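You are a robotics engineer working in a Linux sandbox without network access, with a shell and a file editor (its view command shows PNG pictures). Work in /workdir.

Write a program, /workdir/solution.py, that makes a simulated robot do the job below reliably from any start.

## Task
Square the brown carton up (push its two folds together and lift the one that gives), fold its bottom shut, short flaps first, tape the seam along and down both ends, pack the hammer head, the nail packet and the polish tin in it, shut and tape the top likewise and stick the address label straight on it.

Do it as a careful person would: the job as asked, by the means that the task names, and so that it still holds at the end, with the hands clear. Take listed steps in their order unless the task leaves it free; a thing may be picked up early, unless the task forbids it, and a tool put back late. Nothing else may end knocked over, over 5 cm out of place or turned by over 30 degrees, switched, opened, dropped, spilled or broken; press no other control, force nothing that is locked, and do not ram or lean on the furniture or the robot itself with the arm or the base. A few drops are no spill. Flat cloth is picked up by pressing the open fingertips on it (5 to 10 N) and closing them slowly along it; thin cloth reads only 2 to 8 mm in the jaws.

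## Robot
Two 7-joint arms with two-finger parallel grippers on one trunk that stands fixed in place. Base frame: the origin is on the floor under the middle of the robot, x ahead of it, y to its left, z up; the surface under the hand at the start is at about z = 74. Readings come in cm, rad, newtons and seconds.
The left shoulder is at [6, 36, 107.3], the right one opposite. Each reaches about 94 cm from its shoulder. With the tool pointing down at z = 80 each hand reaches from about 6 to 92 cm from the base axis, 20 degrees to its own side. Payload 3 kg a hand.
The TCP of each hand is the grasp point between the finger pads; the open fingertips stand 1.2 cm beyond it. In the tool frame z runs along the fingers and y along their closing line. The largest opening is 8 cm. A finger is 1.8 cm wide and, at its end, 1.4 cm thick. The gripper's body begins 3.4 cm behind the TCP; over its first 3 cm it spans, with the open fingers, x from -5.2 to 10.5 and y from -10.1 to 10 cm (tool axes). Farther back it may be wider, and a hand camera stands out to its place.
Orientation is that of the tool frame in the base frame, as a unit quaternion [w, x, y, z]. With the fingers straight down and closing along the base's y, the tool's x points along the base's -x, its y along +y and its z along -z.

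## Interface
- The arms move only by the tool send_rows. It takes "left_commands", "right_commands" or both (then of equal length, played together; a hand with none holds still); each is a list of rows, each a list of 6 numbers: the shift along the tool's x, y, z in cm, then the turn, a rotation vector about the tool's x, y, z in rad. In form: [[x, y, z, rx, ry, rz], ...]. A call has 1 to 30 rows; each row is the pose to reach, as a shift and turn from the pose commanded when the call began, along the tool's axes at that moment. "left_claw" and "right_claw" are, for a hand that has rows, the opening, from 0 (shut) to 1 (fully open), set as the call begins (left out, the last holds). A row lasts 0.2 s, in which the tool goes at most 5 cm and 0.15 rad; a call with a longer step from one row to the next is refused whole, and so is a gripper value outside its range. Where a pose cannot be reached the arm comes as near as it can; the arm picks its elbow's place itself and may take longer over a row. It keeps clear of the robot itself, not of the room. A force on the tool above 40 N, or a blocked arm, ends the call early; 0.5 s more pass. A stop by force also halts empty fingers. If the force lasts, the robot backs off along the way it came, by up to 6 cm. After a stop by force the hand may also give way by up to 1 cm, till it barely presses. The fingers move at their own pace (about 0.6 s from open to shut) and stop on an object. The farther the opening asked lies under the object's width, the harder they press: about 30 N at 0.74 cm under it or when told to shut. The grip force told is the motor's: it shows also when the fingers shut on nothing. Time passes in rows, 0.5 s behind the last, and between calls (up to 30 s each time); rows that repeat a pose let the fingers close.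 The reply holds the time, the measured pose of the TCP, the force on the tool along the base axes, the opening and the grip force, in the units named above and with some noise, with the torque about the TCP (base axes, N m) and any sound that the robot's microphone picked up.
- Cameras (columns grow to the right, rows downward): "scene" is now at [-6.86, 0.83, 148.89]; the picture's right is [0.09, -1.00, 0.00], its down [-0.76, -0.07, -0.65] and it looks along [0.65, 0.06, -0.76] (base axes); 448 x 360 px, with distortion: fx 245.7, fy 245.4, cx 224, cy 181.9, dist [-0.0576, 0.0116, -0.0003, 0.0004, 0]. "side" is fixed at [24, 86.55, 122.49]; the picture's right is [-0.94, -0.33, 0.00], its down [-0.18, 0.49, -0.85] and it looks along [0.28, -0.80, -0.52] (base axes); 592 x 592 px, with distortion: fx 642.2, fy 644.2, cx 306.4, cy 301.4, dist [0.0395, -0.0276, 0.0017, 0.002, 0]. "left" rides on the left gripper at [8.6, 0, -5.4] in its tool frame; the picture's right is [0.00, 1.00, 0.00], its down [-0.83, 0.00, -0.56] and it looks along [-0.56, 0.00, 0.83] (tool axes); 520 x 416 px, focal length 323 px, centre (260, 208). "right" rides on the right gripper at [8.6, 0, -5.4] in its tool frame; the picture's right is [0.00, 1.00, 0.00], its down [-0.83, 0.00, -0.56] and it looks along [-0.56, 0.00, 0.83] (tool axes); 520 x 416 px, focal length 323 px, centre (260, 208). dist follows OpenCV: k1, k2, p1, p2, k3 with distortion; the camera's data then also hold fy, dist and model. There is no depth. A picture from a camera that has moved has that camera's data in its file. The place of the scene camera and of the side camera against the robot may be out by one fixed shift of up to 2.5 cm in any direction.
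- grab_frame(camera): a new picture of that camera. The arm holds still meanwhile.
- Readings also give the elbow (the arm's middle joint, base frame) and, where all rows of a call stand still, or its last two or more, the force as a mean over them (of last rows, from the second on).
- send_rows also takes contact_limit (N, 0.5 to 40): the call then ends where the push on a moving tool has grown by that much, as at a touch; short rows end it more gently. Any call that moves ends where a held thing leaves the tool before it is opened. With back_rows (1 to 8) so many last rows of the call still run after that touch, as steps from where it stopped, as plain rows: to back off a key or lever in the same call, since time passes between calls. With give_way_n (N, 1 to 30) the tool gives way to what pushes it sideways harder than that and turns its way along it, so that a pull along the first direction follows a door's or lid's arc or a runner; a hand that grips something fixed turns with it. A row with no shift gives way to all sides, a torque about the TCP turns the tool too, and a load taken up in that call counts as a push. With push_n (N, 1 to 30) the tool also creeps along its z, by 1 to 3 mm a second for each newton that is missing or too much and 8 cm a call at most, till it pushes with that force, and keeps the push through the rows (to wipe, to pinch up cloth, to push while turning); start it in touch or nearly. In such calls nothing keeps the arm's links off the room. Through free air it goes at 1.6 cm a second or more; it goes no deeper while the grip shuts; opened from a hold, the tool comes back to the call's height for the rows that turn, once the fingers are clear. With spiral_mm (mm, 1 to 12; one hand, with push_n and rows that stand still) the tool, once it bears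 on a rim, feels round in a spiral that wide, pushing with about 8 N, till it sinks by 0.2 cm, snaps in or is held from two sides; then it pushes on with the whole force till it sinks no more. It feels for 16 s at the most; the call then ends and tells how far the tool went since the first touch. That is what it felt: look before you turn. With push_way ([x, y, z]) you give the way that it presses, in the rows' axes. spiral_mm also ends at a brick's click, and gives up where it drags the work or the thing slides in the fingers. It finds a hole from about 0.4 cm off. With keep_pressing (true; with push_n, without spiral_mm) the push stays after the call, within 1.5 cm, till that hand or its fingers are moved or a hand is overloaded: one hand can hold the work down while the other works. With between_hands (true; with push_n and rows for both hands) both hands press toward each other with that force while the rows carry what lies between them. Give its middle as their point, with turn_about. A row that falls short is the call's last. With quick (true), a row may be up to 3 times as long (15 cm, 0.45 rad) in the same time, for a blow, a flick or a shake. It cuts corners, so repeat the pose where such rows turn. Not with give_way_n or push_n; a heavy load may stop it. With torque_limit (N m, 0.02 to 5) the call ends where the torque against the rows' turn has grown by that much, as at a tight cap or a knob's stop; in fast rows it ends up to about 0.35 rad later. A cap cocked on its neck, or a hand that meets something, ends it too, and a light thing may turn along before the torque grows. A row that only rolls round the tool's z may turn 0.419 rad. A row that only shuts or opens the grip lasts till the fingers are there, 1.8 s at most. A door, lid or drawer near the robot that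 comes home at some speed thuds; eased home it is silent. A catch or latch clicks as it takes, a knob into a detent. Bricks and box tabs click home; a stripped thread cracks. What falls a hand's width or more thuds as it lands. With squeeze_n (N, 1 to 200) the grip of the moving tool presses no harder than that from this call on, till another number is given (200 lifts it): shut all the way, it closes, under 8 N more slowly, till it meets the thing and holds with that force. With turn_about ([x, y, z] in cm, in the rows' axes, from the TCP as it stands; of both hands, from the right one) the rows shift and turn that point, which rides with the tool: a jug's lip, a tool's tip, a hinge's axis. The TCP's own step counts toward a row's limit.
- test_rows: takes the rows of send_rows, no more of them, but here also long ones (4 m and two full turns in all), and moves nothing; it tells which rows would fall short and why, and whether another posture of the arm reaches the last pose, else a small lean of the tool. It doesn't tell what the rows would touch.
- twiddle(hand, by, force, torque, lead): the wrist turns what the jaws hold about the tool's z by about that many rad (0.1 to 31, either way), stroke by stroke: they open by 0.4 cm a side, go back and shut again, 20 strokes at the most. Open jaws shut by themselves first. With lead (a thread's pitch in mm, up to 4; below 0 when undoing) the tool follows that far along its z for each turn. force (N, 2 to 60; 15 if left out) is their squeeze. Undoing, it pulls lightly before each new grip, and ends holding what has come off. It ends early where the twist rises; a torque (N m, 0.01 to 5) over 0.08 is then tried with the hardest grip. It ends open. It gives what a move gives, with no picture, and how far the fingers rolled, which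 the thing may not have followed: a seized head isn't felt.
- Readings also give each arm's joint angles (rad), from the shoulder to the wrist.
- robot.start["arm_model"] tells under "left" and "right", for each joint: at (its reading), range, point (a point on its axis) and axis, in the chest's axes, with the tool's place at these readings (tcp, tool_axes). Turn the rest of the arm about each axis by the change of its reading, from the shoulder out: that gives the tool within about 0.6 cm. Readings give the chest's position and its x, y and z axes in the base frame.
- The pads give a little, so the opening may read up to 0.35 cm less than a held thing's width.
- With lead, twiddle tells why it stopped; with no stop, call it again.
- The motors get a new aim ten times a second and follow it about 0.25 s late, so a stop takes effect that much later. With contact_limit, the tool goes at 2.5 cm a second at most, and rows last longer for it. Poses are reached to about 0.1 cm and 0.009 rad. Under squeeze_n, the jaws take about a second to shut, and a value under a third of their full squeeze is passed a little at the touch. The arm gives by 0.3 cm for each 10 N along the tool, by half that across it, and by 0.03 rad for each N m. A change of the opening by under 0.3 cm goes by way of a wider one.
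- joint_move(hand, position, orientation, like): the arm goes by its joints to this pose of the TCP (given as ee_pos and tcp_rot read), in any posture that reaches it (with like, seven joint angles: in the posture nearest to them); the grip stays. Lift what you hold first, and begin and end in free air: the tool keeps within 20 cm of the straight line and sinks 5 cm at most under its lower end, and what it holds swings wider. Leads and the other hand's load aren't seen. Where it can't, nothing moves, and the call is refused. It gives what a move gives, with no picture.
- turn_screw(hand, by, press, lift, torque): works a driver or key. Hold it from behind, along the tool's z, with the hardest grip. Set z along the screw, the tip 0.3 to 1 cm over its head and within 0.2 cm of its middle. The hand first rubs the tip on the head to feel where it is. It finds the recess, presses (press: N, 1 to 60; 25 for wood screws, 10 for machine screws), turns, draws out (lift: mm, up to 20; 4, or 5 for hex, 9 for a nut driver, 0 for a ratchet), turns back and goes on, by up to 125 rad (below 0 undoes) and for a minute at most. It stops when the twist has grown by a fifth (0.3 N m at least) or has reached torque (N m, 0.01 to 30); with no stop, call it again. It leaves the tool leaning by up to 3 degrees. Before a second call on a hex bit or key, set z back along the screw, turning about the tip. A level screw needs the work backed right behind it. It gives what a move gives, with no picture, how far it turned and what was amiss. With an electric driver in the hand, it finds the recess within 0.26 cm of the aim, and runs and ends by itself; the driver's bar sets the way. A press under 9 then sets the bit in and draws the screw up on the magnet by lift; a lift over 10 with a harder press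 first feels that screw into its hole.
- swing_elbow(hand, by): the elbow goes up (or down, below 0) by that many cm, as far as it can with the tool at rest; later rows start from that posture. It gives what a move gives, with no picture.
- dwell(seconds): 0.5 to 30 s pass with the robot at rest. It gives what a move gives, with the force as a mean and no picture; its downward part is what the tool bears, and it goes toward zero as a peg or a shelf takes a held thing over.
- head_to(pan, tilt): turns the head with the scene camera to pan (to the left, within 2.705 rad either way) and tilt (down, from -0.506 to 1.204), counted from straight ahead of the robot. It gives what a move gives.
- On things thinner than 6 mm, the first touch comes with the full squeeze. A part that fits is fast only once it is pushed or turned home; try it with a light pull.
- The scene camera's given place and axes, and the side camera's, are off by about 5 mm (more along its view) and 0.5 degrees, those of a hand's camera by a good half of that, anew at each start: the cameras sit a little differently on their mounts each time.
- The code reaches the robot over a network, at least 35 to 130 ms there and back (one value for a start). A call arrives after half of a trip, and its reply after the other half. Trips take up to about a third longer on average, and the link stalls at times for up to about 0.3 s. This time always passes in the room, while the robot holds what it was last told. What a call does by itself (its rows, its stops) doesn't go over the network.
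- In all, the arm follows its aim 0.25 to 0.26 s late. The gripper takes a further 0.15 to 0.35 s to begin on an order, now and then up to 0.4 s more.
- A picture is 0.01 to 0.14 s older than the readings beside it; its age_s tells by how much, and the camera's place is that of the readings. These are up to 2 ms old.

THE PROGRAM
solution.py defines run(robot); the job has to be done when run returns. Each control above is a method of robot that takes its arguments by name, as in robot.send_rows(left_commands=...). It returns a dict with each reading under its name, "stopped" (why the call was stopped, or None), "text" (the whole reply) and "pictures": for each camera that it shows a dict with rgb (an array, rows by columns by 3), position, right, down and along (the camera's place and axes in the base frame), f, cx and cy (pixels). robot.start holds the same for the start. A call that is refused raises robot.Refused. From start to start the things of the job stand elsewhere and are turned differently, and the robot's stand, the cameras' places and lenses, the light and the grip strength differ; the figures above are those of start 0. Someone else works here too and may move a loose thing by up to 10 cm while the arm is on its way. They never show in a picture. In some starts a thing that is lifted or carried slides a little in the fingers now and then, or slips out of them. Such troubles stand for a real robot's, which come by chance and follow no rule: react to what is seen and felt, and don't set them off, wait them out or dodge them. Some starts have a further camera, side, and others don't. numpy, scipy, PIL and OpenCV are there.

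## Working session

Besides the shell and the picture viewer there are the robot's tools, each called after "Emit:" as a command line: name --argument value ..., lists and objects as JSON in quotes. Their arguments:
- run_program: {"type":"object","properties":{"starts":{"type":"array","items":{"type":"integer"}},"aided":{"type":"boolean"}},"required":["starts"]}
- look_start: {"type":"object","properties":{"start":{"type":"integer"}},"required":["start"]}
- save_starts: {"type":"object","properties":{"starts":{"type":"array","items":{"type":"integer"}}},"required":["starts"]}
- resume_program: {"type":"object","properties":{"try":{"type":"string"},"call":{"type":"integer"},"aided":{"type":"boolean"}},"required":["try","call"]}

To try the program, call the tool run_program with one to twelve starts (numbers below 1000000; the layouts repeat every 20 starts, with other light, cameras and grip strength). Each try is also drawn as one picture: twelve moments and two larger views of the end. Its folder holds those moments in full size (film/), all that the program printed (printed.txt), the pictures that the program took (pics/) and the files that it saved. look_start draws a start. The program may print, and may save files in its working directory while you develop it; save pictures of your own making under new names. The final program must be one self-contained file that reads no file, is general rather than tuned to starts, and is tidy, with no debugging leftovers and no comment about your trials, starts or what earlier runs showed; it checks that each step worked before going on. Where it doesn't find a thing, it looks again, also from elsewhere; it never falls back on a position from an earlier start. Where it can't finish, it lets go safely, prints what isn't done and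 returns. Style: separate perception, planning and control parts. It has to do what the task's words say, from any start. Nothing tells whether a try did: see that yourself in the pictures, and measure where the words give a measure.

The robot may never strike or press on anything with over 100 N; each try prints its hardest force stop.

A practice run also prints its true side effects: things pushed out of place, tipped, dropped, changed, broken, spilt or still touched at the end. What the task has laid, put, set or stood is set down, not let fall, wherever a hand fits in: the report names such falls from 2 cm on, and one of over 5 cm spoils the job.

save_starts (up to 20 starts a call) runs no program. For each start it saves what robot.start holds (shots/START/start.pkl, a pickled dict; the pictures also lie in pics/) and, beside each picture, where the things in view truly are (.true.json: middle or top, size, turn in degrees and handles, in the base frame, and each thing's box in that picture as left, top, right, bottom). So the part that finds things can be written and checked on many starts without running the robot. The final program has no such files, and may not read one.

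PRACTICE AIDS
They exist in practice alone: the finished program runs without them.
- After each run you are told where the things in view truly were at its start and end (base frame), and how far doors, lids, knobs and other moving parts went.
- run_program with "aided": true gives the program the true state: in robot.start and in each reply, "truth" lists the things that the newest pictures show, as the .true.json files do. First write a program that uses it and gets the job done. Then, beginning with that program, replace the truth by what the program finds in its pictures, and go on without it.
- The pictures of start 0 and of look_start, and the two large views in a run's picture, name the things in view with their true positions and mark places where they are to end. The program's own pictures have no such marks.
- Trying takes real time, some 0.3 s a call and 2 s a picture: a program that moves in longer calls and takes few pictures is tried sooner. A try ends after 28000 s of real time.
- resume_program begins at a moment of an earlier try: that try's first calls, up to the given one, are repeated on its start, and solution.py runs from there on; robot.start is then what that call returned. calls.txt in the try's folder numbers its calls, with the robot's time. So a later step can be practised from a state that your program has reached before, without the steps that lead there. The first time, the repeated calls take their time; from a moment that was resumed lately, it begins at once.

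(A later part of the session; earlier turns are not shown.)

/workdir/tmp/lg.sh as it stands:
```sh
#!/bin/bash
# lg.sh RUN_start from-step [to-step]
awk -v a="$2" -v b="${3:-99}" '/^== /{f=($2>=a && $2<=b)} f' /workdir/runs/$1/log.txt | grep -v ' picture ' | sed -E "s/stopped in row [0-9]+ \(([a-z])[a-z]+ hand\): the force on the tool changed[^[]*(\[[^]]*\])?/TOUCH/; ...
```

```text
call 116 Trying to shut and tape the bottom: a move was stopped (stopped in row 27 (right hand): the held thing left the tool; the commanded pose is now the measured one).
call 142 Trying to shut and tape the bottom: the tape gun is not to be seen.
call 167 Trying to shut and tape the bottom: the tape gun is not to be seen.
call 192 shut and tape the bottom the tape gun is not to be seen

start 151: the program ran to its end; ended at 1088 s after 358 calls; force stops 0; side effects: none; picture: runs/074_start151/film.png
truly, at the start (base frame, cm): hammer head middle [37.8, 30.5, 75.5], turned -101.0 degrees; brown carton inside top [53.5, 9.1, 81.3], turned -153.0 degrees; nail packet middle [44.6, 41.5, 75.4], turned 58.0 degrees; polish tin middle [48.7, -43.9, 75.6], turned -70.0 degrees; address label middle [56.3, 33.0, 81.5], turned -90.0 degrees; label feeder middle [60.1, 33.0, 77.7], turned -90.0 degrees; brown carton left top flap middle [61.5, 0.1, 74.8], turned to 0.0 degrees (shut 90.0, open 0.0); brown carton front top flap middle [59.0, -1.6, 74.2], turned to 0.0 degrees (shut 90.0, open 0.0); leaflet middle [80.9, 2.0, 87.3], turned -90.0 degrees; red tape gun middle [52.4, -26.6, 76.9], turned 10.0 degrees; brown carton back top flap middle [46.6, -8.0, 75.1], turned to 0.0 degrees (shut 90.0, open 0.0); brown carton left wall middle [58.0, 7.0, 74.8], turned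 to 2.0 degrees (shut 90.0, open 0.0); brown carton right top flap middle [43.7, -9.0, 74.4], turned to -0.0 degrees (shut 90.0, open 0.0); brown carton back wall middle [42.9, -0.8, 75.1], turned to 178.0 degrees (shut 90.0, open 0.0); brown carton left bottom flap middle [54.5, 13.9, 74.8], turned to 0.0 degrees (shut 90.0, open 0.0); brown carton front bottom flap middle [51.6, 12.8, 74.2], turned to 0.0 degrees (shut 90.0, open 0.0)
truly, at the end (base frame, cm): brown carton middle [52.2, -1.7, 78.7], turned -174.0 degrees; hammer head middle [54.2, 8.1, 76.2], turned -175.0 degrees; brown carton inside top [51.5, 5.4, 74.8], turned -174.0 degrees; nail packet middle [54.6, 3.9, 76.1], turned -173.0 degrees; polish tin middle [47.3, 4.6, 76.3], turned 116.0 degrees; address label middle [50.6, 9.2, 83.5], turned -84.0 degrees; brown carton back top flap middle [50.4, 8.9, 83.3], turned to 90.3 degrees (shut 90.0, open 0.0); brown carton front top flap middle [51.9, 1.8, 83.3], turned to 90.2 degrees (shut 90.0, open 0.0); brown carton right top flap middle [44.6, 4.8, 82.9], turned to 89.9 degrees (shut 90.0, open 0.0); brown carton left top flap middle [57.8, 5.9, 82.9], turned to 89.9 degrees (shut 90.0, open 0.0); brown carton back wall middle [50.1, 12.5, 78.7], turned to 92.7 degrees (shut 90.0, open 0.0); brown carton right wall middle [41.0, 4.3, 78.7], turned to 87.3 degrees (shut 90.0, open 0.0); brown carton left wall middle [61.3, 6.5, 78.7], turned to 87.3 degrees (shut 90.0, open 0.0); red tape gun middle [52.4, -26.7, 76.9], turned 10.0 degrees; leaflet middle [80.9, 2.0, 87.3], turned -90.0 degrees; brown carton back bottom flap middle [50.4, 8.9, 74.2], turned to 90.0 degrees (shut 90.0, open 0.0)
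truly, parts that move: brown carton left top flap turns from 90 (shut) to 0 (open) degrees: 0 at the start, 0 to 136.1 on the way, 89.9 at the end; brown carton front top flap turns from 90 (shut) to 0 (open) degrees: 0 at the start, -159 to 90.6 on the way, 90.2 at the end; brown carton back top flap turns from 90 (shut) to 0 (open) degrees: 0 at the start, -155.5 to 90.3 on the way, 90.3 at the end; brown carton left wall turns from 90 (shut) to 0 (open) degrees: 2 at the start, 2 to 135 on the way, 87.3 at the end; brown carton right top flap turns from 90 (shut) to 0 (open) degrees: -0 at the start, -0.1 to 133.7 on the way, 89.9 at the end; brown carton back wall turns from 90 (shut) to 0 (open) degrees: 178 at the start, 45 to 178 on the way, 92.7 at the end; brown carton left bottom flap turns from 90 (shut) to 0 (open) degrees: 0 at the start, 0 to 156.2 on the way, 89.6 at the end; brown carton front bottom flap turns from 90 (shut) to 0 (open) degrees: 0 at the start, 0 to 90.5 on the way, 90 at the end
tape [1.0, 1.0, 1.0]
tape [1.0, 1.0, 1.0]
label [-0.2  3.8  9.5] 0.4553305949357309
done 358

start 152: the program ran to its end; ended at 732 s after 235 calls; force stops 0; side effects: order carton back bottom is still touched; order gun is still touched; picture: runs/074_start152/film.png
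truly, at the start (base frame, cm): brown carton middle [38.1, 10.9, 74.2], turned -68.0 degrees; hammer head middle [29.8, 37.6, 75.5], turned -22.0 degrees; brown carton inside top [34.5, 9.4, 81.3], turned -68.0 degrees; nail packet middle [40.5, 38.9, 75.4], turned -82.0 degrees; polish tin middle [42.2, -39.0, 75.6], turned -160.0 degrees; address label middle [47.5, 32.0, 81.5], turned -87.0 degrees; brown carton back wall middle [43.4, -2.1, 75.1], turned to 178.0 degrees (shut 90.0, open 0.0); brown carton back top flap middle [50.9, 1.0, 75.1], turned to 0.0 degrees (shut 90.0, open 0.0); brown carton back bottom flap middle [35.8, -5.1, 75.1], turned to 0.0 degrees (shut 90.0, open 0.0); red tape gun middle [47.4, -21.6, 76.9], turned 10.0 degrees; leaflet middle [75.1, -0.9, 87.3], turned -89.0 degrees; label feeder middle [51.3, 32.2, 77.7], turned -87.0 degrees; brown carton front top flap middle [45.7, 13.9, 74.2], turned to 0.0 degrees (shut 90.0, open 0.0); brown carton left wall middle [37.0, 13.7, 74.8], turned to 2.0 degrees (shut 90.0, open 0.0); brown carton left top flap middle [44.2, 16.6, 74.8], turned to 0.0 degrees (shut 90.0, open 0.0); brown carton front bottom flap middle [30.6, 7.9, 74.2], turned to 0.0 degrees (shut 90.0, open 0.0)
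truly, at the end (base frame, cm): brown carton middle [46.3, 1.5, 85.6], turned 8.0 degrees; hammer head middle [29.8, 37.6, 75.5], turned -22.0 degrees; brown carton inside top [45.3, 8.6, 89.6], turned 8.0 degrees; nail packet middle [40.6, 43.8, 75.4], turned -82.0 degrees; polish tin middle [43.7, -45.3, 75.6], turned -158.0 degrees; address label middle [47.5, 32.0, 81.5], turned -87.0 degrees; brown carton back bottom flap middle [45.4, 12.3, 90.2], turned to 90.5 degrees (shut 90.0, open 0.0); brown carton back wall middle [44.9, 15.8, 85.6], turned to 92.8 degrees (shut 90.0, open 0.0); red tape gun middle [24.0, 5.1, 98.4], turned 7.0 degrees; brown carton right bottom flap middle [52.2, 9.7, 89.5], turned to 95.4 degrees (shut 90.0, open 0.0); brown carton left bottom flap middle [39.1, 7.5, 89.5], turned to 95.6 degrees (shut 90.0, open 0.0); brown carton front bottom flap middle [45.8, 5.0, 90.2], turned to 90.4 degrees (shut 90.0, open 0.0); brown carton right wall middle [55.7, 10.1, 85.6], turned to 87.2 degrees (shut 90.0, open 0.0); brown carton left wall middle [35.6, 7.2, 85.6], turned to 87.2 degrees (shut 90.0, open 0.0); brown carton back top flap middle [44.9, 15.7, 77.5], turned to 1.2 degrees (shut 90.0, open 0.0); brown carton right top flap middle [55.7, 10.1, 77.9], turned to 0.0 degrees (shut 90.0, open 0.0)
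truly, parts that move: brown carton back wall turns from 90 (shut) to 0 (open) degrees: 178 at the start, 45 to 178 on the way, 92.8 at the end; brown carton back top flap turns from 90 (shut) to 0 (open) degrees: 0 at the start, 0 to 1.7 on the way, 1.2 at the end; brown carton back bottom flap turns from 90 (shut) to 0 (open) degrees: 0 at the start, -0.2 to 90.5 on the way, 90.5 at the end; brown carton front top flap turns from 90 (shut) to 0 (open) degrees: 0 at the start, -0.1 to 1.6 on the way, 1.1 at the end; brown carton left wall turns from 90 (shut) to 0 (open) degrees: 2 at the start, 2 to 135 on the way, 87.2 at the end; brown carton left top flap turns from 90 (shut) to 0 (open) degrees: 0 at the start, 0 to 0 on the way, 0 at the end; brown carton front bottom flap turns from 90 (shut) to 0 (open) degrees: 0 at the start, 0 to 90.5 on the way, 90.4 at the end; brown carton left bottom flap turns from 90 (shut) to 0 (open) degrees: 0 at the start, 0 to 158 on the way, 95.6 at the end
call 26 Trying to square the carton up: the fingers do not meet the polish tin.
call 164 Trying to shut and tape the bottom: the roller does not bear on the wall.
call 166 Trying to shut and tape the bottom: a move was stopped (stopped in row 15 (right hand): the held thing left the tool; the commanded pose is now the measured one).
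call 235 shut and tape the bottom the roller does not bear on the wall

start 153: the program ran to its end; ended at 1135 s after 383 calls; force stops 0; side effects: none; picture: runs/074_start153/film.png
truly, at the start (base frame, cm): brown carton middle [43.8, 7.4, 74.2], turned -115.0 degrees; hammer head middle [30.0, 27.4, 75.5], turned 92.0 degrees; brown carton inside top [40.2, 9.0, 81.3], turned -115.0 degrees; nail packet middle [33.5, 43.0, 75.4], turned -155.0 degrees; polish tin middle [26.4, -21.0, 75.6], turned -164.0 degrees; address label middle [46.4, 30.7, 81.5], turned -84.0 degrees; brown carton left top flap middle [52.0, 6.8, 74.8], turned to 0.0 degrees (shut 90.0, open 0.0); brown carton front top flap middle [51.1, 3.9, 74.2], turned to 0.0 degrees (shut 90.0, open 0.0); leaflet middle [77.1, -5.7, 87.3], turned -93.0 degrees; brown carton back top flap middle [45.3, -8.7, 75.1], turned to 0.0 degrees (shut 90.0, open 0.0); brown carton left wall middle [45.0, 10.1, 74.8], turned to 2.0 degrees (shut 90.0, open 0.0); brown carton back wall middle [37.9, -5.3, 75.1], turned to 178.0 degrees (shut 90.0, open 0.0); label feeder middle [50.2, 31.2, 77.7], turned -84.0 degrees; brown carton left bottom flap middle [38.0, 13.4, 74.8], turned to 0.0 degrees (shut 90.0, open 0.0); brown carton front bottom flap middle [36.4, 10.8, 74.2], turned to 0.0 degrees (shut 90.0, open 0.0); red tape gun middle [47.4, -26.6, 76.9], turned 10.0 degrees
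truly, at the end (base frame, cm): brown carton middle [46.3, 2.7, 78.7], turned -165.0 degrees; hammer head middle [46.2, 12.5, 76.2], turned -163.0 degrees; brown carton inside top [44.5, 9.6, 74.8], turned -165.0 degrees; nail packet middle [47.1, 8.7, 76.1], turned 15.0 degrees; polish tin middle [40.3, 8.0, 76.3], turned -155.0 degrees; address label middle [43.2, 13.2, 83.5], turned -75.0 degrees; brown carton back top flap middle [42.9, 12.9, 83.3], turned to 90.3 degrees (shut 90.0, open 0.0); brown carton front top flap middle [45.4, 6.1, 83.3], turned to 90.2 degrees (shut 90.0, open 0.0); brown carton left top flap middle [50.6, 11.1, 82.9], turned to 89.9 degrees (shut 90.0, open 0.0); brown carton back wall middle [42.0, 16.4, 78.7], turned to 92.6 degrees (shut 90.0, open 0.0); brown carton right top flap middle [37.7, 7.9, 82.9], turned to 89.9 degrees (shut 90.0, open 0.0); label feeder middle [50.2, 31.2, 77.7], turned -84.0 degrees; leaflet middle [77.1, -5.7, 87.3], turned -93.0 degrees; brown carton left wall middle [54.0, 12.2, 78.7], turned to 87.4 degrees (shut 90.0, open 0.0); brown carton right wall middle [34.3, 6.9, 78.7], turned to 87.4 degrees (shut 90.0, open 0.0); brown carton back bottom flap middle [42.9, 12.9, 74.2], turned to 90.0 degrees (shut 90.0, open 0.0)
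truly, parts that move: brown carton left top flap turns from 90 (shut) to 0 (open) degrees: 0 at the start, 0 to 135.4 on the way, 89.9 at the end; brown carton front top flap turns from 90 (shut) to 0 (open) degrees: 0 at the start, -155.1 to 90.5 on the way, 90.2 at the end; brown carton back top flap turns from 90 (shut) to 0 (open) degrees: 0 at the start, -156.9 to 90.3 on the way, 90.3 at the end; brown carton left wall turns from 90 (shut) to 0 (open) degrees: 2 at the start, 2 to 135 on the way, 87.4 at the end; brown carton back wall turns from 90 (shut) to 0 (open) degrees: 178 at the start, 45 to 178 on the way, 92.6 at the end; brown carton left bottom flap turns from 90 (shut) to 0 (open) degrees: 0 at the start, 0 to 154.5 on the way, 89.6 at the end; brown carton front bottom flap turns from 90 (shut) to 0 (open) degrees: 0 at the start, 0 to 90.5 on the way, 90 at the end; brown carton right bottom flap turns from 90 (shut) to 0 (open) degrees: -0 at the start, -0 to 156.3 on the way, 89.7 at the end
tape [1.0, 1.0, 1.0]
tape [1.0, 1.0, 1.0]
label [-0.1  3.8  9.5] -0.30555254173017943
done 383

start 155: the program ran to its end; ended at 1163 s after 402 calls; force stops 0; side effects: none; picture: runs/074_start155/film.png
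truly, at the start (base frame, cm): brown carton middle [52.2, 3.4, 74.2], turned -144.0 degrees; hammer head middle [34.8, 25.1, 75.5], turned -94.0 degrees; brown carton inside top [49.9, 6.6, 81.3], turned -144.0 degrees; nail packet middle [37.5, 38.0, 75.4], turned -172.0 degrees; polish tin middle [49.3, -43.0, 75.6], turned -146.0 degrees; address label middle [47.7, 37.0, 81.5], turned -107.0 degrees; brown carton front top flap middle [56.9, -3.2, 74.2], turned to 0.0 degrees (shut 90.0, open 0.0); brown carton left top flap middle [59.2, -1.1, 74.8], turned to 0.0 degrees (shut 90.0, open 0.0); red tape gun middle [47.4, -26.6, 76.9], turned 10.0 degrees; brown carton back top flap middle [45.6, -11.4, 75.1], turned to 0.0 degrees (shut 90.0, open 0.0); leaflet middle [77.4, 2.4, 87.3], turned -91.0 degrees; label feeder middle [51.3, 35.9, 77.7], turned -107.0 degrees; brown carton left wall middle [54.6, 5.2, 74.8], turned to 2.0 degrees (shut 90.0, open 0.0); brown carton back wall middle [40.8, -4.8, 75.1], turned to 178.0 degrees (shut 90.0, open 0.0); brown carton left bottom flap middle [50.1, 11.4, 74.8], turned to 0.0 degrees (shut 90.0, open 0.0); brown carton front bottom flap middle [47.4, 10.0, 74.2], turned to 0.0 degrees (shut 90.0, open 0.0)
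truly, at the end (base frame, cm): brown carton middle [49.6, 0.5, 78.7], turned -171.0 degrees; hammer head middle [50.5, 10.5, 76.2], turned -170.0 degrees; brown carton inside top [48.5, 7.6, 74.8], turned -171.0 degrees; nail packet middle [51.6, 6.5, 76.1], turned -171.0 degrees; polish tin middle [44.4, 6.4, 76.3], turned 101.0 degrees; address label middle [47.6, 11.3, 83.5], turned -82.0 degrees; brown carton back top flap middle [47.3, 11.0, 83.3], turned to 90.3 degrees (shut 90.0, open 0.0); brown carton front top flap middle [49.1, 4.0, 83.3], turned to 90.2 degrees (shut 90.0, open 0.0); brown carton left top flap middle [54.7, 8.4, 82.9], turned to 89.9 degrees (shut 90.0, open 0.0); brown carton right top flap middle [41.6, 6.6, 82.9], turned to 89.9 degrees (shut 90.0, open 0.0); brown carton back wall middle [46.7, 14.6, 78.7], turned to 92.7 degrees (shut 90.0, open 0.0); brown carton left wall middle [58.2, 9.2, 78.7], turned to 87.3 degrees (shut 90.0, open 0.0); label feeder middle [51.3, 35.9, 77.7], turned -107.0 degrees; leaflet middle [77.4, 2.4, 87.3], turned -91.0 degrees; brown carton right wall middle [38.1, 5.9, 78.7], turned to 87.3 degrees (shut 90.0, open 0.0); brown carton back bottom flap middle [47.3, 11.0, 74.2], turned to 90.0 degrees (shut 90.0, open 0.0)
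truly, parts that move: brown carton front top flap turns from 90 (shut) to 0 (open) degrees: 0 at the start, -158.4 to 90.6 on the way, 90.2 at the end; brown carton left top flap turns from 90 (shut) to 0 (open) degrees: 0 at the start, 0 to 136.1 on the way, 89.9 at the end; brown carton back top flap turns from 90 (shut) to 0 (open) degrees: 0 at the start, -157.7 to 90.3 on the way, 90.3 at the end; brown carton left wall turns from 90 (shut) to 0 (open) degrees: 2 at the start, 2 to 135 on the way, 87.3 at the end; brown carton back wall turns from 90 (shut) to 0 (open) degrees: 178 at the start, 45 to 178 on the way, 92.7 at the end; brown carton left bottom flap turns from 90 (shut) to 0 (open) degrees: 0 at the start, 0 to 157.3 on the way, 89.6 at the end; brown carton front bottom flap turns from 90 (shut) to 0 (open) degrees: 0 at the start, 0 to 90.5 on the way, 90 at the end; brown carton back bottom flap turns from 90 (shut) to 0 (open) degrees: 0 at the start, -0.5 to 90.5 on the way, 90 at the end
call 48 Trying to square the carton up: an arm fell short.
tape [1.0, 1.0, 1.0]
tape [1.0, 1.0, 1.0]
label [-0.   3.9  9.5] -1.3061928076766947
done 402

start 159: the program ran to its end; ended at 1128 s after 395 calls; force stops 0; side effects: none; picture: runs/074_start159/film.png
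truly, at the start (base frame, cm): brown carton middle [41.0, 9.0, 74.2], turned -90.0 degrees; hammer head middle [37.8, 39.3, 75.5], turned -84.0 degrees; brown carton inside top [37.0, 9.0, 81.3], turned -90.0 degrees; nail packet middle [28.9, 25.2, 75.4], turned -84.0 degrees; polish tin middle [34.0, -46.2, 75.6], turned 94.0 degrees; address label middle [51.3, 33.0, 81.5], turned -90.0 degrees; label feeder middle [55.1, 33.0, 77.7], turned -90.0 degrees; brown carton left top flap middle [48.7, 12.0, 74.8], turned to 0.0 degrees (shut 90.0, open 0.0); brown carton left wall middle [41.0, 12.0, 74.8], turned to 2.0 degrees (shut 90.0, open 0.0); brown carton back wall middle [41.0, -5.0, 75.1], turned to 178.0 degrees (shut 90.0, open 0.0); brown carton back bottom flap middle [32.9, -5.0, 75.1], turned to 0.0 degrees (shut 90.0, open 0.0); brown carton back top flap middle [49.1, -5.0, 75.1], turned to 0.0 degrees (shut 90.0, open 0.0); brown carton front top flap middle [49.1, 9.0, 74.2], turned to 0.0 degrees (shut 90.0, open 0.0); brown carton left bottom flap middle [33.3, 12.0, 74.8], turned to 0.0 degrees (shut 90.0, open 0.0); brown carton front bottom flap middle [32.9, 9.0, 74.2], turned to 0.0 degrees (shut 90.0, open 0.0); red tape gun middle [47.4, -26.6, 76.9], turned 10.0 degrees
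truly, at the end (base frame, cm): brown carton middle [48.5, 0.8, 78.7], turned -171.0 degrees; hammer head middle [48.6, 10.8, 76.1], turned 7.0 degrees; brown carton inside top [47.4, 7.9, 74.8], turned -171.0 degrees; nail packet middle [50.0, 6.5, 76.1], turned -169.0 degrees; polish tin middle [43.0, 6.4, 76.3], turned -18.0 degrees; address label middle [46.2, 11.5, 83.5], turned -81.0 degrees; brown carton back top flap middle [46.2, 11.4, 83.3], turned to 90.3 degrees (shut 90.0, open 0.0); brown carton front top flap middle [48.0, 4.3, 83.3], turned to 90.2 degrees (shut 90.0, open 0.0); brown carton right top flap middle [40.6, 7.0, 82.9], turned to 89.9 degrees (shut 90.0, open 0.0); brown carton left top flap middle [53.7, 8.7, 82.9], turned to 89.9 degrees (shut 90.0, open 0.0); brown carton back wall middle [45.7, 14.9, 78.7], turned to 92.7 degrees (shut 90.0, open 0.0); leaflet middle [75.9, 2.0, 87.3], turned -90.0 degrees; brown carton left wall middle [57.2, 9.5, 78.7], turned to 87.3 degrees (shut 90.0, open 0.0); brown carton right wall middle [37.1, 6.3, 78.7], turned to 87.3 degrees (shut 90.0, open 0.0); label feeder middle [55.1, 33.0, 77.7], turned -90.0 degrees; brown carton back bottom flap middle [46.2, 11.4, 74.2], turned to 90.0 degrees (shut 90.0, open 0.0)
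truly, parts that move: brown carton left top flap turns from 90 (shut) to 0 (open) degrees: 0 at the start, 0 to 136.6 on the way, 89.9 at the end; brown carton left wall turns from 90 (shut) to 0 (open) degrees: 2 at the start, 2 to 135 on the way, 87.3 at the end; brown carton back wall turns from 90 (shut) to 0 (open) degrees: 178 at the start, 45 to 178 on the way, 92.7 at the end; brown carton back bottom flap turns from 90 (shut) to 0 (open) degrees: 0 at the start, -0.4 to 90.5 on the way, 90 at the end; brown carton back top flap turns from 90 (shut) to 0 (open) degrees: 0 at the start, -157.8 to 90.3 on the way, 90.3 at the end; brown carton front top flap turns from 90 (shut) to 0 (open) degrees: 0 at the start, -155.6 to 90.6 on the way, 90.2 at the end; brown carton left bottom flap turns from 90 (shut) to 0 (open) degrees: 0 at the start, 0 to 157.7 on the way, 89.7 at the end; brown carton front bottom flap turns from 90 (shut) to 0 (open) degrees: 0 at the start, 0 to 90.5 on the way, 90 at the end
tape [1.0, 1.0, 1.0]
call 332 Trying to shut and tape the top: a move was stopped (stopped in row 21 (right hand): the held thing left the tool; the commanded pose is now the measured one).
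tape [1.0, 1.0, 1.0]
label [-0.3  3.7  9.5] 0.4994387661997166
done 395

start 144: the program ran to its end; ended at 1046 s after 354 calls; force stops 0; side effects: none; picture: runs/074_start144/film.png
truly, at the start (base frame, cm): hammer head middle [46.4, 55.5, 75.5], turned 118.0 degrees; brown carton inside top [37.9, 13.0, 81.3], turned -60.0 degrees; nail packet middle [44.0, 38.1, 75.4], turned -124.0 degrees; polish tin middle [59.6, -31.9, 75.6], turned 51.0 degrees; address label middle [57.1, 40.0, 81.5], turned -106.0 degrees; brown carton back wall middle [48.2, 2.8, 75.1], turned to 178.0 degrees (shut 90.0, open 0.0); brown carton right wall middle [49.7, 0.2, 74.4], turned to 2.0 degrees (shut 90.0, open 0.0); brown carton back bottom flap middle [41.1, -1.2, 75.1], turned to 0.0 degrees (shut 90.0, open 0.0); brown carton right bottom flap middle [42.9, -3.6, 74.4], turned to -0.0 degrees (shut 90.0, open 0.0); red tape gun middle [52.4, -16.6, 76.9], turned 10.0 degrees; brown carton back top flap middle [55.3, 6.8, 75.1], turned to 0.0 degrees (shut 90.0, open 0.0); label feeder middle [60.7, 38.9, 77.7], turned -106.0 degrees; brown carton front bottom flap middle [34.2, 11.0, 74.2], turned to 0.0 degrees (shut 90.0, open 0.0); brown carton left wall middle [39.8, 17.6, 74.8], turned to 2.0 degrees (shut 90.0, open 0.0); brown carton left bottom flap middle [33.1, 13.8, 74.8], turned to 0.0 degrees (shut 90.0, open 0.0); brown carton front top flap middle [48.4, 19.0, 74.2], turned to 0.0 degrees (shut 90.0, open 0.0)
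truly, at the end (base frame, cm): brown carton middle [57.2, 2.1, 78.7], turned -165.0 degrees; hammer head middle [56.9, 12.1, 76.2], turned -159.0 degrees; brown carton inside top [55.3, 9.0, 74.8], turned -165.0 degrees; nail packet middle [58.6, 8.1, 76.1], turned -165.0 degrees; polish tin middle [51.1, 7.2, 76.3], turned -148.0 degrees; address label middle [54.1, 12.5, 83.5], turned -76.0 degrees; brown carton back top flap middle [53.8, 12.4, 83.3], turned to 90.3 degrees (shut 90.0, open 0.0); brown carton front top flap middle [56.2, 5.5, 83.3], turned to 90.2 degrees (shut 90.0, open 0.0); brown carton right top flap middle [48.6, 7.4, 82.9], turned to 89.9 degrees (shut 90.0, open 0.0); brown carton back wall middle [52.9, 15.8, 78.7], turned to 92.5 degrees (shut 90.0, open 0.0); brown carton left top flap middle [61.5, 10.5, 82.9], turned to 89.9 degrees (shut 90.0, open 0.0); red tape gun middle [52.5, -16.5, 76.9], turned 10.0 degrees; brown carton right wall middle [45.2, 6.3, 78.7], turned to 87.5 degrees (shut 90.0, open 0.0); brown carton left wall middle [64.9, 11.6, 78.7], turned to 87.5 degrees (shut 90.0, open 0.0); label feeder middle [60.7, 38.9, 77.7], turned -106.0 degrees; brown carton back bottom flap middle [53.8, 12.4, 74.2], turned to 90.0 degrees (shut 90.0, open 0.0)
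truly, parts that move: brown carton back wall turns from 90 (shut) to 0 (open) degrees: 178 at the start, 45 to 178 on the way, 92.5 at the end; brown carton right wall turns from 90 (shut) to 0 (open) degrees: 2 at the start, 2 to 135 on the way, 87.5 at the end; brown carton back bottom flap turns from 90 (shut) to 0 (open) degrees: 0 at the start, -0.1 to 90.5 on the way, 90 at the end; brown carton right bottom flap turns from 90 (shut) to 0 (open) degrees: -0 at the start, -0 to 157.7 on the way, 89.7 at the end; brown carton back top flap turns from 90 (shut) to 0 (open) degrees: 0 at the start, -156.2 to 90.3 on the way, 90.3 at the end; brown carton front bottom flap turns from 90 (shut) to 0 (open) degrees: 0 at the start, 0 to 90.5 on the way, 90 at the end; brown carton left wall turns from 90 (shut) to 0 (open) degrees: 2 at the start, 2 to 135 on the way, 87.5 at the end; brown carton left bottom flap turns from 90 (shut) to 0 (open) degrees: 0 at the start, 0 to 158 on the way, 89.6 at the end
tape [1.0, 1.0, 1.0]
tape [1.0, 1.0, 1.0]
label [-0.   3.6  9.5] -0.7224491889820683
done 354

start 142: the program ran to its end; ended at 1114 s after 388 calls; force stops 0; side effects: none; picture: runs/074_start142/film.png
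truly, at the start (base frame, cm): brown carton middle [51.8, 13.1, 74.2], turned -85.0 degrees; hammer head middle [43.3, 37.7, 75.5], turned -65.0 degrees; brown carton inside top [47.8, 12.7, 81.3], turned -85.0 degrees; nail packet middle [52.8, 40.8, 75.4], turned -106.0 degrees; polish tin middle [55.4, -39.0, 75.6], turned 10.0 degrees; address label middle [62.0, 38.4, 81.5], turned -93.0 degrees; label feeder middle [65.8, 38.2, 77.7], turned -93.0 degrees; brown carton back bottom flap middle [44.8, -1.5, 75.1], turned to 0.0 degrees (shut 90.0, open 0.0); brown carton back wall middle [52.9, -0.9, 75.1], turned to 178.0 degrees (shut 90.0, open 0.0); brown carton front bottom flap middle [43.7, 12.4, 74.2], turned to 0.0 degrees (shut 90.0, open 0.0); brown carton left bottom flap middle [43.8, 15.4, 74.8], turned to 0.0 degrees (shut 90.0, open 0.0); brown carton back top flap middle [61.0, -0.2, 75.1], turned to 0.0 degrees (shut 90.0, open 0.0); brown carton left wall middle [51.5, 16.1, 74.8], turned to 2.0 degrees (shut 90.0, open 0.0); brown carton left top flap middle [59.2, 16.7, 74.8], turned to 0.0 degrees (shut 90.0, open 0.0); red tape gun middle [62.4, -21.6, 76.9], turned 10.0 degrees; brown carton front top flap middle [59.9, 13.7, 74.2], turned to 0.0 degrees (shut 90.0, open 0.0)
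truly, at the end (base frame, cm): brown carton middle [58.2, 1.8, 78.7], turned -174.0 degrees; hammer head middle [59.4, 11.6, 76.2], turned 7.0 degrees; brown carton inside top [57.4, 8.9, 74.8], turned -174.0 degrees; nail packet middle [60.0, 7.6, 76.1], turned 7.0 degrees; polish tin middle [53.2, 7.6, 76.3], turned -165.0 degrees; address label middle [56.8, 12.5, 83.5], turned -84.0 degrees; brown carton back top flap middle [56.5, 12.5, 83.3], turned to 90.3 degrees (shut 90.0, open 0.0); brown carton front top flap middle [57.8, 5.3, 83.3], turned to 90.2 degrees (shut 90.0, open 0.0); brown carton left top flap middle [63.8, 9.5, 82.9], turned to 89.9 degrees (shut 90.0, open 0.0); brown carton right top flap middle [50.6, 8.3, 82.9], turned to 89.9 degrees (shut 90.0, open 0.0); brown carton back wall middle [56.2, 16.0, 78.7], turned to 92.4 degrees (shut 90.0, open 0.0); brown carton left wall middle [67.3, 10.0, 78.7], turned to 87.6 degrees (shut 90.0, open 0.0); red tape gun middle [62.7, -21.4, 76.9], turned 11.0 degrees; brown carton right wall middle [47.0, 7.9, 78.7], turned to 87.6 degrees (shut 90.0, open 0.0); brown carton back bottom flap middle [56.5, 12.5, 74.2], turned to 90.0 degrees (shut 90.0, open 0.0); brown carton front bottom flap middle [57.8, 5.3, 74.2], turned to 90.0 degrees (shut 90.0, open 0.0)
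truly, parts that move: brown carton back bottom flap turns from 90 (shut) to 0 (open) degrees: 0 at the start, -0.1 to 90.5 on the way, 90 at the end; brown carton back wall turns from 90 (shut) to 0 (open) degrees: 178 at the start, 45 to 178 on the way, 92.4 at the end; brown carton front bottom flap turns from 90 (shut) to 0 (open) degrees: 0 at the start, 0 to 90.5 on the way, 90 at the end; brown carton left bottom flap turns from 90 (shut) to 0 (open) degrees: 0 at the start, 0 to 155.3 on the way, 89.6 at the end; brown carton back top flap turns from 90 (shut) to 0 (open) degrees: 0 at the start, -154 to 90.3 on the way, 90.3 at the end; brown carton left wall turns from 90 (shut) to 0 (open) degrees: 2 at the start, 2 to 135 on the way, 87.6 at the end; brown carton left top flap turns from 90 (shut) to 0 (open) degrees: 0 at the start, 0 to 136.4 on the way, 89.9 at the end; brown carton front top flap turns from 90 (shut) to 0 (open) degrees: 0 at the start, -158 to 90.6 on the way, 90.2 at the end
call 103 Trying to shut and tape the bottom: a move was stopped (stopped in row 9 (right hand): the held thing left the tool; the commanded pose is now the measured one).
tape [1.0, 1.0, 1.0]
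call 231 Trying to pack the nail packet: a move was stopped (stopped in row 7 (left hand): the held thing left the tool; the commanded pose is now the measured one).
tape [1.0, 1.0, 1.0]
label [-0.   3.7  9.5] -0.1191159057630955
done 388
```

```bash
cd /workdir; wc -l src/*.py; ls runs | tail -15; W=220 tmp/lg.sh 074_start150 6 | head -120
```

```text
   158 src/a_geometry.py
   194 src/b_models.py
   389 src/c_perception.py
   528 src/d_planning.py
   109 src/dev.py
   170 src/e_control.py
   755 src/f_job.py
  2303 total
070_start130
070_start139
071_start126
072_start130
073_start120
074_start142
074_start144
074_start146
074_start147
074_start150
074_start151
074_start152
074_start153
074_start155
074_start159
== 6 shut and tape the bottom site (60.0,11.0,2.5)
96 s6 L[2. 12.2 25. ] F[-0.5 -0.3 -0.1] T0.03 w0.99 R[ 7.5 -12.3 24.9] F[-0.9 -1.4 -0.3] T0.03 w0.91 
97 s6 L[2.1 10.8 21.9] F[-0.8 -0.9 0.2] T0.04 w0.99 R[ 7.5 -11.1 21.8] F[-0.2 0.8 0. ] T0.03 w0.91 
98 s6 c L[2.1 3.4 19.5] F[2.9 2.3 7.2] T0.18 w1.02 R[7.6 -3.5 19.3] F[0.5 -2.4 6.4] T0.14 w0.90 
99 s6 L[2. 3.3 18.5] F[2. -3.2 8.4] T0.14 w0.99 R[7.5 -3.4 18.2] F[0.3 5.2 7.2] T0.09 w0.90 
100 s6 dwel L[2. 3.4 18.4] F[1.6 -4.6 7.5] T0.10 w0.99 R[7.5 -3.4 18.1] F[0.4 4.5 6.6] T0.09 w0.90 
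101 s6 p L[2. 3.4 18.4] F[1.3 -2.7 6.6] T0.08 w0.99 R[7.5 -3.5 17.8] F[-0.4 3. 12.4] T0.07 w0.91 
102 s6 L[2. 10.2 25. ] F[0.2 0.1 0.6] T0.04 w0.96 R[7.5 -3.6 17.8] F[-1.7 -0.6 12.3] T0.04 w0.91 
103 s6 L[-7. 5.6 25.3] F[-0.7 0.8 -0.9] T0.02 w6.38 R[7.5 -3.6 17.8] F[-1.6 -0.6 13. ] T0.05 w0.91 
 near: hands 1.8 fixed 19.4
104 s6 L[-7. -0.1 18.4] F[0.6 -3.1 7.7] T0.21 w6.34 R[7.5 -3.6 17.8] F[-0.8 1.1 12. ] T0.04 w0.91 
 near: hands 1.9 fixed 19.7
105 s6 p L[-6.9 -0.1 17.7] F[0.3 -2.7 11.8] T0.31 w6.31 R[7.5 -3.5 17.8] F[-0.8 3. 12.3] T0.10 w0.91 
 near: hands 2.7 fixed 23.9
106 s6 L[-6.9 -0.1 17.7] F[-5. -1.7 17.6] T0.26 w6.31 R[10.6 -11.8 25.1] F[0.4 0.5 -0.1] T0.04 w0.91 
107 s6 L[-6.9 -0.1 17.7] F[-5.1 -1.6 16.5] T0.26 w6.31 R[ 9.9 -15.9 32.6] F[0.7 -0.2 -0.2] T0.04 w8.00 
 carton (60.2,10.9,3.5) [90 90 90] true (59.8,11.2,1.2) bbf=90 btf=1 bw=92 fbf=90 ftf=-0 lbf=95 ltf=0 lw=88 rbf=95 rtf=-0 rw=88
109 s6 L[-7.1 1.8 17.6] F[-1.5 -0.5 15.9] T0.26 w6.31 R[ 6.5 -35.2 19. ] F[0. 0.1 0.3] T0.01 w8.00 
 found tape gun (72.4,-21.6,10.3) [([72.4, -21.6], 10.0, 0)]
111 s6 L[-7.1 1.8 17.6] F[-2.5 -1.1 16.4] T0.22 w6.31 R[ 6.3 -35.3 6.5] F[0.4 -0.8 0.1] T0.05 w4.60 
112 s6 c L[-7.1 1.8 17.6] F[-1.4 -0.4 15.3] T0.24 w6.31 R[ 6.5 -35.3 2.2] F[0.2 1. -0.4] T0.02 w4.60 
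113 s6 L[-7.1 1.8 17.6] F[-1.2 -1.1 15.6] T0.22 w6.31 R[ 6.5 -35.3 2.2] F[0.3 -0.8 3.5] T0.29 w2.19 
114 s6 L[-7.1 1.8 17.6] F[-2.4 0.8 17. ] T0.24 w6.30 R[-0.3 -34.8 29.4] F[1. -0.5 -4.8] T0.25 w2.19 
115 s6 swin L[-7.1 1.8 17.6] F[-2.1 -0.4 16.3] T0.22 w6.30 R[-0.3 -34.8 29.4] F[-0.1 -0.4 -3.7] T0.29 w2.19 ['right hand out of reach, approached as far as the arm can: row 1']
116 s6 L[-7.1 1.8 17.7] F[-2.7 0.5 16.6] T0.29 w6.30 R[16. -5.4 37.5] F[-0.4 3.4 -1.4] T0.09 w0.01 stopped in row 27 (right hand): the held thing left the tool; the commanded pose is now the measured one ['thud', 'stoppe
 TROUBLE a move was stopped (stopped in row 27 (right hand): the held thing left the tool; the commanded pose is now the measured one) ['shut_and_tape', 'run_gun', 'tape_far_end', 'tape_far_end', 'roll', 'go', 'move', 'm
117 s6 L[-7.7 2. 20.8] F[1. -1.3 -0.5] T0.05 w6.36 R[16.2 -9.7 38.6] F[1.1 0. 0.4] T0.04 w0.01 
118 s6 L[-5. 15.8 32.5] F[-0.6 -0.8 0.5] T0.02 w7.94 R[ 7.4 -16.4 32.8] F[0.1 0.9 -0.5] T0.03 w7.94 
119 s6 L[-5. 15.8 32.6] F[0. 0.6 0.4] T0.06 w7.94 R[ 7.4 -16.3 32.8] F[-0.4 0.7 -0.6] T0.05 w7.94 
 carton (59.1,11.7,-1.0) [90 90 90] true (59.4,11.6,-2.0) bbf=53 btf=1 bw=93 fbf=53 ftf=-0 lbf=95 ltf=0 lw=87 rbf=95 rtf=-0 rw=87
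122 s6 L[-13.3 20. 36.6] F[0.2 0.2 -0.7] T0.02 w7.94 R[-12.5 -32. 36.7] F[0.5 -0.4 0.4] T0.04 w7.94 
125 s6 L[-5.5 16.1 37.6] F[0.2 0. 0.2] T0.03 w7.94 R[-4.9 -27.7 37.7] F[-0.7 -0.7 0.2] T0.02 w7.94 
128 s6 L[-10.3 17. 36.8] F[-0.5 -0.2 -0.4] T0.01 w7.94 R[-9.5 -28.8 36.9] F[0.3 0.7 -0.7] T0.01 w7.94 
131 s6 L[4.7 15.1 38.2] F[-0.1 -0.5 -0.7] T0.05 w7.94 R[ 5.3 -26.4 38.2] F[0.4 -0.2 0.6] T0.01 w7.94 
134 s6 L[-9.7 39. 35.9] F[0.4 -0.4 0.6] T0.03 w7.94 R[-8. -50.8 36. ] F[-0.8 -0.2 0.2] T0.01 w7.94 
137 s6 L[9.1 34. 39. ] F[-0.1 1.7 0.3] T0.05 w7.94 R[10.5 -44.7 39. ] F[0.5 0.4 -0.5] T0.06 w7.94 
140 s6 L[-12.8 11.9 42.9] F[0.9 0.7 0. ] T0.02 w7.94 R[-12.1 -24. 42.8] F[-0.4 0.1 1.1] T0.03 w7.94 
 GUN None [-27515, -4629, 0, -4392, 0, 0, -20706, -5144] [0.0, 0.0] true [83.4, -8.4, 76.7] -160.0 176
 TROUBLE the tape gun is not to be seen ['<lambda>', 'recover', 'right_gun', 'look_for_gun', 'look_for_gun']
143 s6 L[-12.1 11.7 46.9] F[-0.1 -0.2 -0.2] T0.03 w7.94 R[-11.4 -23.6 46.7] F[-0.2 0.6 0. ] T0.04 w7.94 
144 s6 L[-5.2 14.5 32.8] F[0.3 0.5 0. ] T0.03 w7.94 R[ 9.7 -16.5 32.8] F[0.2 -0.5 -0.6] T0.05 w7.94 
 carton (59.1,11.7,-0.9) [90 90 90] true (59.4,11.6,-2.0) bbf=53 btf=1 bw=93 fbf=53 ftf=-0 lbf=95 ltf=0 lw=87 rbf=95 rtf=-0 rw=87
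147 s6 L[-13.3 20.1 36.8] F[0.3 0.3 -0.5] T0.06 w7.94 R[-12.6 -32.1 36.7] F[-0.5 -0.5 0. ] T0.01 w7.94 
150 s6 L[-5.4 16.2 37.8] F[0.4 0.7 0.7] T0.04 w7.94 R[-4.7 -27.8 37.5] F[-0.4 -0.4 -0.6] T0.02 w7.94 
153 s6 L[-10.4 17. 36.9] F[0.9 1.2 -0.1] T0.05 w7.94 R[-9.7 -28.5 37. ] F[-0.4 -0.5 -0.4] T0.03 w7.94 
156 s6 L[4.6 15. 38.4] F[-0. 0.9 0.1] T0.04 w7.94 R[ 5.2 -26.2 38.4] F[0.4 0.1 -0.1] T0.04 w7.94 
159 s6 L[-9.7 39. 36. ] F[-0. 0.4 0.3] T0.04 w7.94 R[-8.1 -50.8 36. ] F[0.5 0.6 0.2] T0.04 w7.94 
162 s6 L[9.1 34.1 39.1] F[-0.6 0.7 -0.3] T0.04 w7.94 R[10.4 -45.2 38.8] F[1.1 -0.5 0.2] T0.04 w7.94 
165 s6 L[-12.8 12.2 42.8] F[0.4 0.4 0.7] T0.01 w7.94 R[-12.1 -23.8 42.9] F[-0.9 0.3 -0.3] T0.04 w7.94 
 GUN None [-27857, -4745, 0, -4441, -24077, -6563, -21024, 0] [0.0, 0.0] true [83.4, -8.4, 76.7] -160.0 176
 TROUBLE the tape gun is not to be seen ['<lambda>', 'recover', 'right_gun', 'look_for_gun', 'look_for_gun']
168 s6 L[-12. 11.8 46.8] F[0.1 0.7 0.4] T0.02 w7.94 R[-11.4 -23.5 46.8] F[0.5 0.5 0.6] T0.03 w7.94 
169 s6 L[-5.2 14.7 32.8] F[-0.2 0.2 0.4] T0.03 w7.94 R[ 9.8 -16.2 32.9] F[-0.2 -0.1 -0.1] T0.03 w7.94 
 carton (59.5,11.6,0.6) [90 90 90] true (59.4,11.6,-2.0) bbf=53 btf=1 bw=93 fbf=53 ftf=-0 lbf=95 ltf=0 lw=87 rbf=95 rtf=-0 rw=87
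172 s6 L[-13.3 20.5 36.6] F[-0.2 0.7 -0.5] T0.01 w7.94 R[-13.9 -31.5 36.7] F[0.1 -0.7 -0.3] T0.04 w7.94 
175 s6 L[-5.5 16.5 37.7] F[0.1 0.7 1. ] T0.06 w7.94 R[-5.9 -27.6 37.8] F[-0.2 -0.3 0.3] T0.02 w7.94 
178 s6 L[-10.4 17.2 36.8] F[-0.3 -1. 0.2] T0.03 w7.94 R[-10.7 -28.3 36.8] F[0.2 0.4 0.6] T0.02 w7.94 
181 s6 L[4.7 15. 38.2] F[0.2 -0.4 1.1] T0.04 w7.94 R[ 4.2 -26.3 38.3] F[1. 1. -0.7] T0.02 w7.94 
184 s6 L[-9. 39.3 35.9] F[-0.2 0. 0. ] T0.03 w7.94 R[-9.9 -50.4 35.9] F[0.8 0.8 -0.6] T0.03 w7.94 
187 s6 L[9.7 33.9 39. ] F[0. 0.4 -0.9] T0.04 w7.94 R[ 8.8 -45.3 39. ] F[0.5 0.1 -0.5] T0.02 w7.94 
190 s6 L[-12.8 12.5 42.9] F[0.1 -0.3 -0.5] T0.04 w7.94 R[-13.1 -23.5 43. ] F[0.3 0.2 0.2] T0.02 w7.94 
 GUN None [-27709, -4681, 0, -4452, -24141, 0, -20959, -5117] [0.0, 0.0] true [83.4, -8.4, 76.7] -160.0 176
 TROUBLE the tape gun is not to be seen ['<lambda>', 'recover', 'right_gun', 'look_for_gun', 'look_for_gun']
```

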